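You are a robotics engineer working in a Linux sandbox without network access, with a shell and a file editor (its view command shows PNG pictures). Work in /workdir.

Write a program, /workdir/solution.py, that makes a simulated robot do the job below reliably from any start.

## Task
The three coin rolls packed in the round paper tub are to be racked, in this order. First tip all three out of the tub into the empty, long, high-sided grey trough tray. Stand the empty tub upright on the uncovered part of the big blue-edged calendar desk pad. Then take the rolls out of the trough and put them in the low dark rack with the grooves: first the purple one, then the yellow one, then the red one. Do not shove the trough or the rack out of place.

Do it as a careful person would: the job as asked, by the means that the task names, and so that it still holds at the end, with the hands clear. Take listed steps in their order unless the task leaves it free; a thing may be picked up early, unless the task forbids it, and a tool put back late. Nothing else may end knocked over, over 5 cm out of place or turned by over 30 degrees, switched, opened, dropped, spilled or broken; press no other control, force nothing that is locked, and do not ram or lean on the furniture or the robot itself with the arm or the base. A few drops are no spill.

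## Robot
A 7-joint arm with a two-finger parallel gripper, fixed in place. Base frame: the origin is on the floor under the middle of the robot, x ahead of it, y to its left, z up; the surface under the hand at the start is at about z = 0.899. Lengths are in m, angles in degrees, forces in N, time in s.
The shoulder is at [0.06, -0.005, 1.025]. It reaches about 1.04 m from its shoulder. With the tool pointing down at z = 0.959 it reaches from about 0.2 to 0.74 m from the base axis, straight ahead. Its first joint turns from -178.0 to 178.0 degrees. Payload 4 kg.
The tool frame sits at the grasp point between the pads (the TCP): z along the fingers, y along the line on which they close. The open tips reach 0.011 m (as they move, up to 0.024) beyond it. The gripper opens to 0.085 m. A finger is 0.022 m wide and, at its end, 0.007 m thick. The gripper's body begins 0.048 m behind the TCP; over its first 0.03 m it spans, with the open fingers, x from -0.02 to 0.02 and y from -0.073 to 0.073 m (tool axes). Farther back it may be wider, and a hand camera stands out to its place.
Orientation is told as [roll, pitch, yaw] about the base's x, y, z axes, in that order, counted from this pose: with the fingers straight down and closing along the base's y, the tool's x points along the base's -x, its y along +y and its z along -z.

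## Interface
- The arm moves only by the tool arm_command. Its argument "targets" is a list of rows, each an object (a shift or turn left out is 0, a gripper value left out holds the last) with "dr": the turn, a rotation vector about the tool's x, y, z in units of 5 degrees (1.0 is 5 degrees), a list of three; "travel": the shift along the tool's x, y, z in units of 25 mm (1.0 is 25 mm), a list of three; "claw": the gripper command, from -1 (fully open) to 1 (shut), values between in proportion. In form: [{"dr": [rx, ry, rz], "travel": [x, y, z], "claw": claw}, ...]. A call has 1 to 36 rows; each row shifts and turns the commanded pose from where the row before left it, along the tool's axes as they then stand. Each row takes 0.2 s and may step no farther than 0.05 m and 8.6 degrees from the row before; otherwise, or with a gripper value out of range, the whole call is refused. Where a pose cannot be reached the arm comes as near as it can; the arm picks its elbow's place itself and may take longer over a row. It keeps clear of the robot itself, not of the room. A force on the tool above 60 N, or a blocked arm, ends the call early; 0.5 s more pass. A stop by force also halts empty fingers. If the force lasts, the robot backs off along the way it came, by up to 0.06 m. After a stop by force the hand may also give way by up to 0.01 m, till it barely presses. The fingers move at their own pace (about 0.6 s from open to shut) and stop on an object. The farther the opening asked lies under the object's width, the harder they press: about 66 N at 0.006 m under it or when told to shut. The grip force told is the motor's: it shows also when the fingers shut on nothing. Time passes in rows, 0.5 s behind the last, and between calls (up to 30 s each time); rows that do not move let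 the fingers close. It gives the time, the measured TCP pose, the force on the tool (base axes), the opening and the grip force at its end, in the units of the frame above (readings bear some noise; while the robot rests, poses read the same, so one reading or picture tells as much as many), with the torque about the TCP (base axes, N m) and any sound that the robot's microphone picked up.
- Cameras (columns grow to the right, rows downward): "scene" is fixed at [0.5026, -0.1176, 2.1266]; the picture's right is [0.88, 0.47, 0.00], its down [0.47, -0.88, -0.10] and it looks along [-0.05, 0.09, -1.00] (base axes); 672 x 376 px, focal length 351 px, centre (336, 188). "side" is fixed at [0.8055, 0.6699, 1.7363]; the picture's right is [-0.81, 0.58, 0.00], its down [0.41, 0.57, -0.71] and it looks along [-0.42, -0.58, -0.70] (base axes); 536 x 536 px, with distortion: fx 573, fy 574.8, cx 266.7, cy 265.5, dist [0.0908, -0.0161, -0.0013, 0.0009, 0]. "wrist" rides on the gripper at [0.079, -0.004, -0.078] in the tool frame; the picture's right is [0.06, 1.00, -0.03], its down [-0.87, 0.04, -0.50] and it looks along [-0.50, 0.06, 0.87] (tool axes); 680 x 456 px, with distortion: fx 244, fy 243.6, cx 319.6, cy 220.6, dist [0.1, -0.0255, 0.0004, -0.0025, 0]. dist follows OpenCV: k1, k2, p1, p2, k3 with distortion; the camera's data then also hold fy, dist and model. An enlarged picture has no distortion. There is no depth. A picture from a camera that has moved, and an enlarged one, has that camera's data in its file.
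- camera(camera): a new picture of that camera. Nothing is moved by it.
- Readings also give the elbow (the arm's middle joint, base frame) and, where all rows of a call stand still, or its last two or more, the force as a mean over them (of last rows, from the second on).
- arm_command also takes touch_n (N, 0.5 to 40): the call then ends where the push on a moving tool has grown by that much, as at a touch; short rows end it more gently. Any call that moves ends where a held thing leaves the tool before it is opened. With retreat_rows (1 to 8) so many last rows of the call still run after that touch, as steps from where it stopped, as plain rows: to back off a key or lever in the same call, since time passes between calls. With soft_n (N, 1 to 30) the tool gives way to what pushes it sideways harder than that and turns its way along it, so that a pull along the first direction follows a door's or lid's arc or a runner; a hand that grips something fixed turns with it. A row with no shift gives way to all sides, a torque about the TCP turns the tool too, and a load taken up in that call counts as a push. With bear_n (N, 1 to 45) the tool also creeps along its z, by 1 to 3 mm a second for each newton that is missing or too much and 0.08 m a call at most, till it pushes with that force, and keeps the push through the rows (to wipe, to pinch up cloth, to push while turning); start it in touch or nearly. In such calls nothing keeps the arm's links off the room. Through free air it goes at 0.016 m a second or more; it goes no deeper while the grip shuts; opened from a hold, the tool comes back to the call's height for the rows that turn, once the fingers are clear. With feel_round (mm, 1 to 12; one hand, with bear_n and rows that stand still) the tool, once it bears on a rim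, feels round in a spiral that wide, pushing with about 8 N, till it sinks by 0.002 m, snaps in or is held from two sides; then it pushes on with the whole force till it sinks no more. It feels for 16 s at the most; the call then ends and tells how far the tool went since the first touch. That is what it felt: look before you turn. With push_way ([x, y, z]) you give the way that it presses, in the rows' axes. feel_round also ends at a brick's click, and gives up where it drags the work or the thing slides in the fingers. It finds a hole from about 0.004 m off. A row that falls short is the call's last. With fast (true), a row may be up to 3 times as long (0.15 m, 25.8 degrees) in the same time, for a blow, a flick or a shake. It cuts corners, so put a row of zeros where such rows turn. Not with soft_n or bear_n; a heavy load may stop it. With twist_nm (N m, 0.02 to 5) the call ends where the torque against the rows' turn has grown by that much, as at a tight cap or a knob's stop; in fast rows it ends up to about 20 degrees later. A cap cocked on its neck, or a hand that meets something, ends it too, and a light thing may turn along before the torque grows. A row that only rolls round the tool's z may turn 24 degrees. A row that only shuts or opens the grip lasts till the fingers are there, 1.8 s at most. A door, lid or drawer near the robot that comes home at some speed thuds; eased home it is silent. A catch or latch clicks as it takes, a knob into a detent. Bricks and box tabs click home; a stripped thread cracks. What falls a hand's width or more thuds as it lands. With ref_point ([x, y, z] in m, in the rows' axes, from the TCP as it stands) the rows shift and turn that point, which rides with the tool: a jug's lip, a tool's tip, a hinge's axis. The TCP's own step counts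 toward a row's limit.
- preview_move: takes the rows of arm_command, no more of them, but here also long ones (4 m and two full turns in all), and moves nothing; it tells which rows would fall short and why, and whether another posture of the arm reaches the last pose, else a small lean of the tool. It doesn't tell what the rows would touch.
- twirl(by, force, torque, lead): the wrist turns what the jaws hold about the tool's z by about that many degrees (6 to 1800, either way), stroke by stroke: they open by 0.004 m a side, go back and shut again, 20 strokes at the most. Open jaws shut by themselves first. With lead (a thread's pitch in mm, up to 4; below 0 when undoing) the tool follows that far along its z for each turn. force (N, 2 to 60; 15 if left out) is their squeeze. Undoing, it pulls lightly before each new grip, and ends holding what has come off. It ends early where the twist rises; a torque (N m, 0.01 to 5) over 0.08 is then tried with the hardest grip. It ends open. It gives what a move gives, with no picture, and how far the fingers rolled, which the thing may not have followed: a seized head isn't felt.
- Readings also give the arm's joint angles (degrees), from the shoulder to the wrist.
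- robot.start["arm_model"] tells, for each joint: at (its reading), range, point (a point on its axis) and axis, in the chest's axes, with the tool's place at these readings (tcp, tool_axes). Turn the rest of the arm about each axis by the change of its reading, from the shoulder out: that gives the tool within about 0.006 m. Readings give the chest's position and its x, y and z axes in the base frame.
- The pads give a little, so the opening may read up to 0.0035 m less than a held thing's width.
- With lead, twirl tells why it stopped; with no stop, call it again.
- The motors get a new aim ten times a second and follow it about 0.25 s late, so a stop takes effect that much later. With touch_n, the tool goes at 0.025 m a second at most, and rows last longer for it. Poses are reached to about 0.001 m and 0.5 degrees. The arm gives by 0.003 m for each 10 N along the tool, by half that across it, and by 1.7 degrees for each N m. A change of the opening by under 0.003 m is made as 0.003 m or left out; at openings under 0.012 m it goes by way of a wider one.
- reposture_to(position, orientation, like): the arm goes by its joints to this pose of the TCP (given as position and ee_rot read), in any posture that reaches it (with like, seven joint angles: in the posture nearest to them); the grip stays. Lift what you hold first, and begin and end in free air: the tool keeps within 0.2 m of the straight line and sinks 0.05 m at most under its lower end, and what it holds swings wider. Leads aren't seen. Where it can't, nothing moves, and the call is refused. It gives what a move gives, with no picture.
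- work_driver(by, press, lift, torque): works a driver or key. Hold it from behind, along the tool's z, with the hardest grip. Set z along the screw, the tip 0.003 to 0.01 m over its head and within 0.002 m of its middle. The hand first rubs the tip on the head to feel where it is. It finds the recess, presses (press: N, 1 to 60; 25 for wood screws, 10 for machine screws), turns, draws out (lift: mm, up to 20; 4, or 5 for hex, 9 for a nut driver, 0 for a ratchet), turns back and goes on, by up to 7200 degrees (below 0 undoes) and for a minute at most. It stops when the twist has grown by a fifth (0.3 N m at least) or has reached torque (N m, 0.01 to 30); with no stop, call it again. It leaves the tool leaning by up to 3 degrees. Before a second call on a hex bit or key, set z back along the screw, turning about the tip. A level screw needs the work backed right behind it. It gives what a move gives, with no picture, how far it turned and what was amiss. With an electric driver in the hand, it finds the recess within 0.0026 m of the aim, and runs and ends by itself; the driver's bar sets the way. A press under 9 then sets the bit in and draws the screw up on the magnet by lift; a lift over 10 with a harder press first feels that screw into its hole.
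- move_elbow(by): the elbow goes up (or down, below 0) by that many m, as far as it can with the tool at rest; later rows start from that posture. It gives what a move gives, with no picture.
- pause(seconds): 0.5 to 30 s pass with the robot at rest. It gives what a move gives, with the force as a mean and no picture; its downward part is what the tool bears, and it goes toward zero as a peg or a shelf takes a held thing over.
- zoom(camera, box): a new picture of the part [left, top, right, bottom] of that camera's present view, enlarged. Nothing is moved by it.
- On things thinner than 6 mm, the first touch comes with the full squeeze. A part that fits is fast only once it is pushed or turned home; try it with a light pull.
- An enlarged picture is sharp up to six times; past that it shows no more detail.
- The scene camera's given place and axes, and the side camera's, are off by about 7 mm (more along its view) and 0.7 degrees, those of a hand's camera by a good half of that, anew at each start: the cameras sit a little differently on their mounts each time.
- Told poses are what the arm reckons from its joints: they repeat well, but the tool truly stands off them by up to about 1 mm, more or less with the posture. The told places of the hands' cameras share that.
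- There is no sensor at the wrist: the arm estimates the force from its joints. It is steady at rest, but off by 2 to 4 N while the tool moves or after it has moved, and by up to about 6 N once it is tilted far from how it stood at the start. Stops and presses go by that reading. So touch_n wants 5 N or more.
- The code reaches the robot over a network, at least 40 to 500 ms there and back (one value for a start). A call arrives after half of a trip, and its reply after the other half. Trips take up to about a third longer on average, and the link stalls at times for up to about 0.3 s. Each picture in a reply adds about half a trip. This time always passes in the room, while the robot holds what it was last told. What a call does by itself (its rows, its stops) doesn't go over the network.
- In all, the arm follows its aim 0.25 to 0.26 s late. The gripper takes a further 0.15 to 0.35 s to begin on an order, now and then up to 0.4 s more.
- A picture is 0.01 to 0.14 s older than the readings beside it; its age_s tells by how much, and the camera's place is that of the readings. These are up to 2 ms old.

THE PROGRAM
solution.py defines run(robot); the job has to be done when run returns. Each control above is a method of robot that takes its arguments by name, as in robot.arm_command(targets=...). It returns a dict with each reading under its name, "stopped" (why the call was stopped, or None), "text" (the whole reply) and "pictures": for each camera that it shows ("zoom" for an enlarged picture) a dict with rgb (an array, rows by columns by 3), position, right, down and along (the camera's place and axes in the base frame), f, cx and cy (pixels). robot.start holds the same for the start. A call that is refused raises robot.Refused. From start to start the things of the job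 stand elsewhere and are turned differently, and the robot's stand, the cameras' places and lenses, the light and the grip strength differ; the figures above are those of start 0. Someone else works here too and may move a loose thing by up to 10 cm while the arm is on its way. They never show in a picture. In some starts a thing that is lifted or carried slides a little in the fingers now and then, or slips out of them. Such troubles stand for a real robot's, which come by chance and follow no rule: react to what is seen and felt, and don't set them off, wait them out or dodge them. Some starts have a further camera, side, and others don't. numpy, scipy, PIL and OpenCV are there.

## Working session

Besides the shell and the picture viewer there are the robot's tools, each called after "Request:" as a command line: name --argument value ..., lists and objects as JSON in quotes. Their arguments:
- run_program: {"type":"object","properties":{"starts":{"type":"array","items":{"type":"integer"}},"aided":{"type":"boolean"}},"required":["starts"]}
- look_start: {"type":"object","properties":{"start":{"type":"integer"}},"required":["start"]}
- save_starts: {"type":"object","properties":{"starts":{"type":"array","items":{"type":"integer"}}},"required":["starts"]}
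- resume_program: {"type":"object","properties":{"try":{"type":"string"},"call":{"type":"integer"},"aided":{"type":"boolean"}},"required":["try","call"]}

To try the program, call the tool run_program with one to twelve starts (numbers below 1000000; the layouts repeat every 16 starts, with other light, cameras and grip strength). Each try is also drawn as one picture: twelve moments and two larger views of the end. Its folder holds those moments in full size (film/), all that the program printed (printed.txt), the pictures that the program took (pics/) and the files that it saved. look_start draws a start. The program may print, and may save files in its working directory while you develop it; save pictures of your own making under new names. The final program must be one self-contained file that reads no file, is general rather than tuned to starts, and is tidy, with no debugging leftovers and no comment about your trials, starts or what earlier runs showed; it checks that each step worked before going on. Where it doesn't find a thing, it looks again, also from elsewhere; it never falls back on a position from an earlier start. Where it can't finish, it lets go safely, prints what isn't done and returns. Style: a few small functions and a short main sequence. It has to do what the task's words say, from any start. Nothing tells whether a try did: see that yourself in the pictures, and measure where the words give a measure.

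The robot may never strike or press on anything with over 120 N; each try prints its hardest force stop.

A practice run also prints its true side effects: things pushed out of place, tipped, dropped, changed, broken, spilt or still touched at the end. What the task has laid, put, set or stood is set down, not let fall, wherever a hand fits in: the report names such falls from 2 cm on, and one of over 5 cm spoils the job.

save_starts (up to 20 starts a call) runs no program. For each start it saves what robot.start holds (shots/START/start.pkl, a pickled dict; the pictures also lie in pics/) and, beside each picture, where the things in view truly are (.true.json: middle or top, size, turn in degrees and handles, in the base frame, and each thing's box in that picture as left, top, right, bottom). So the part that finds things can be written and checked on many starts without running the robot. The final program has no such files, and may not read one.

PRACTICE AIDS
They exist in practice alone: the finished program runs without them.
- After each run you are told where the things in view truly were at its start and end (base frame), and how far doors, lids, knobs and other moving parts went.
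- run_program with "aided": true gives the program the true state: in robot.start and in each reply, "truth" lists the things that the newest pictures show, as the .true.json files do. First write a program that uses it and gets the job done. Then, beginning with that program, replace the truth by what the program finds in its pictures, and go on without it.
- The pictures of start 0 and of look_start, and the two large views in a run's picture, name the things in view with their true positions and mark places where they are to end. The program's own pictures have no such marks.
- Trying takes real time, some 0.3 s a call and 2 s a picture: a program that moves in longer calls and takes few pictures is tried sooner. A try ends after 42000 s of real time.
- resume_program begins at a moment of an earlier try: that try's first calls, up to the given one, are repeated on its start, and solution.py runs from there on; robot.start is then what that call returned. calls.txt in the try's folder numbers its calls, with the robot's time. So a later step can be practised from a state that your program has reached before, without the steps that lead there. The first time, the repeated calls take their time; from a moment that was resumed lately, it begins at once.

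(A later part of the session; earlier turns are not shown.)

View /workdir/runs/075_start944001/film.png

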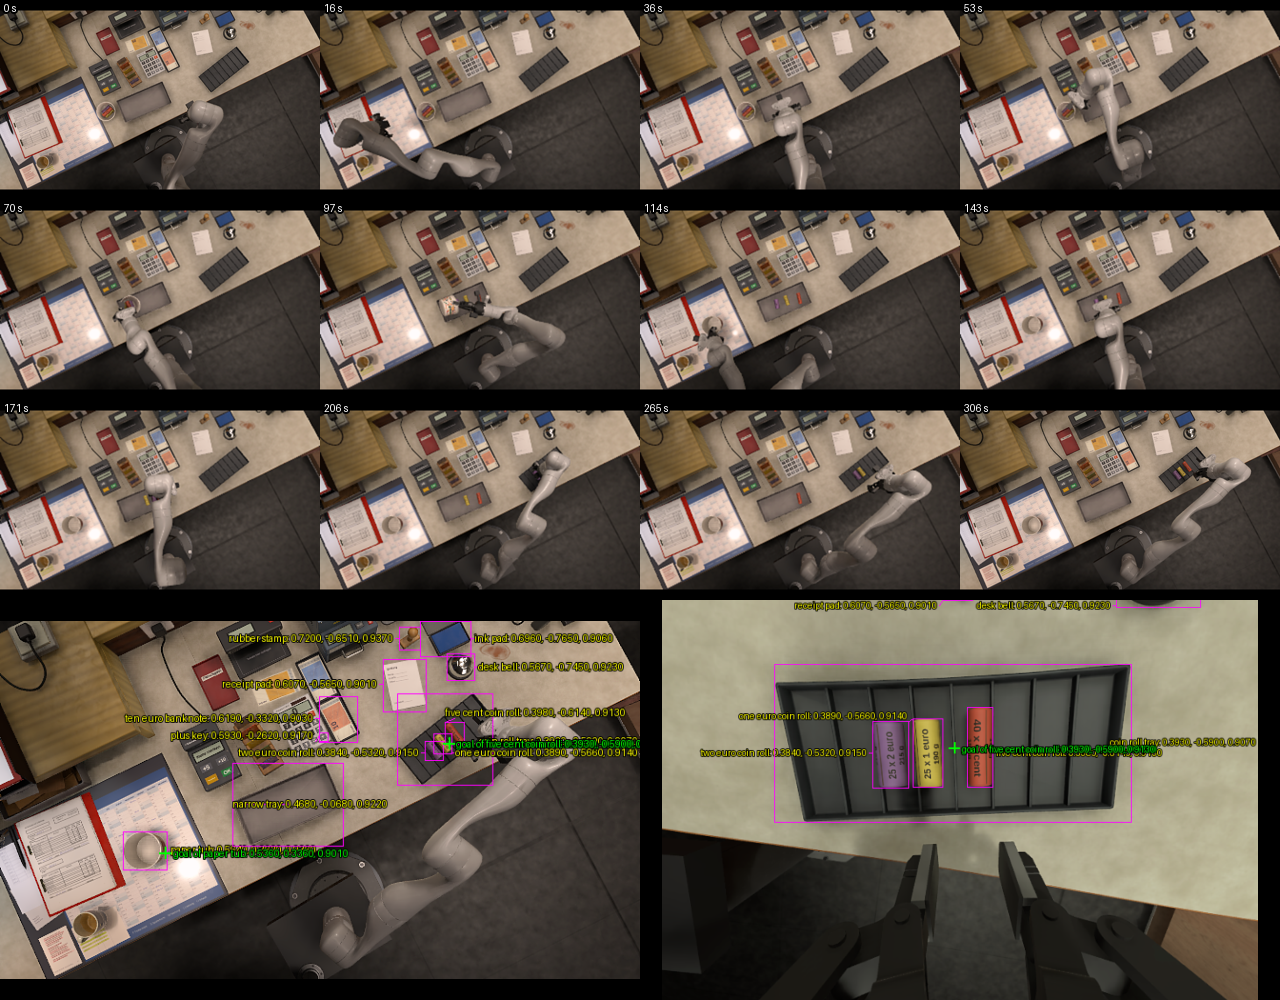

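View /workdir/runs/076_start944015/film.png

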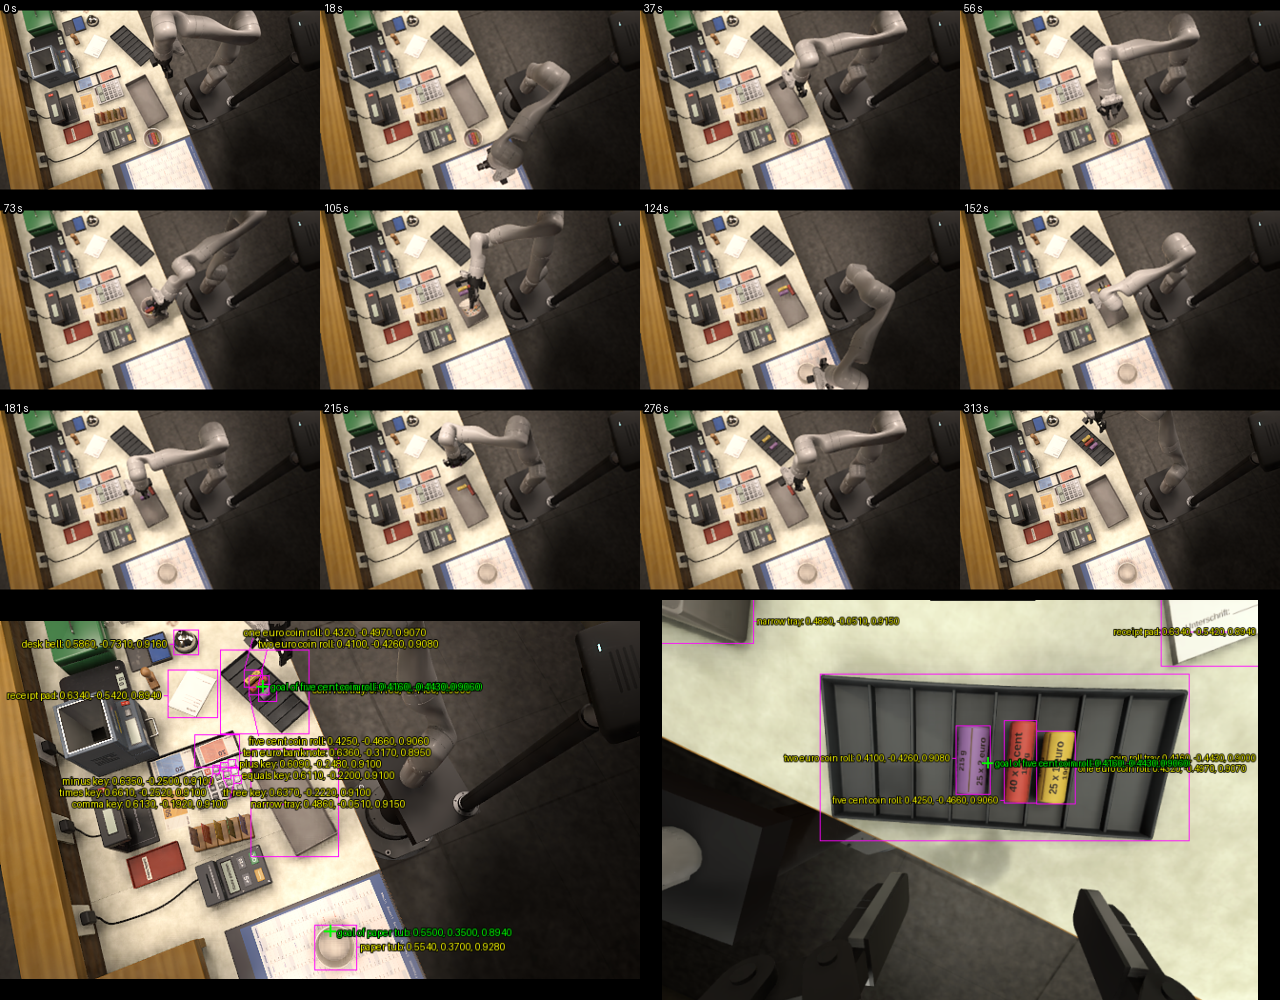

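View /workdir/runs/076_start944030/film.png

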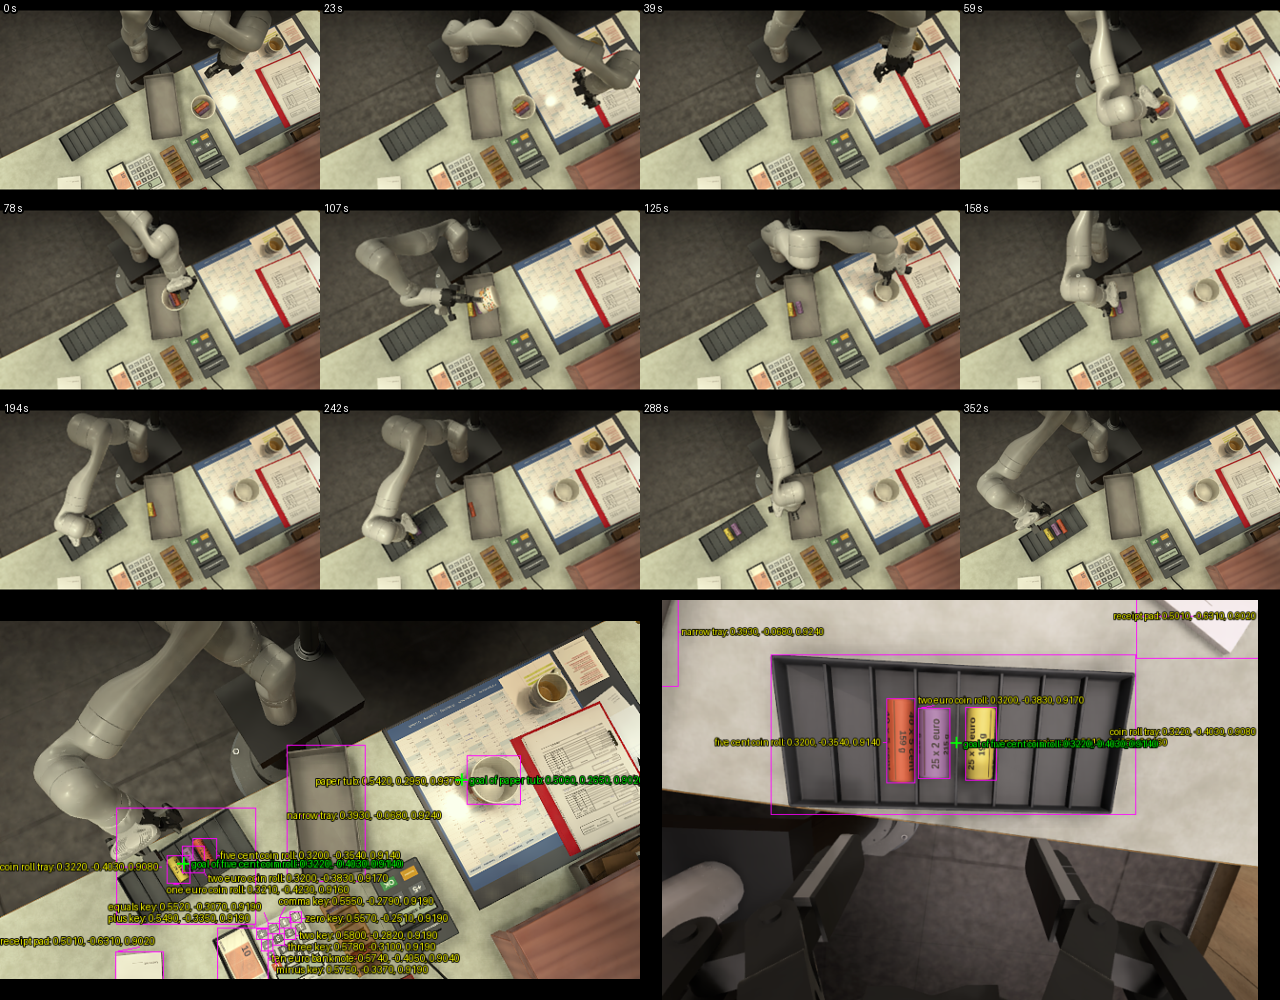

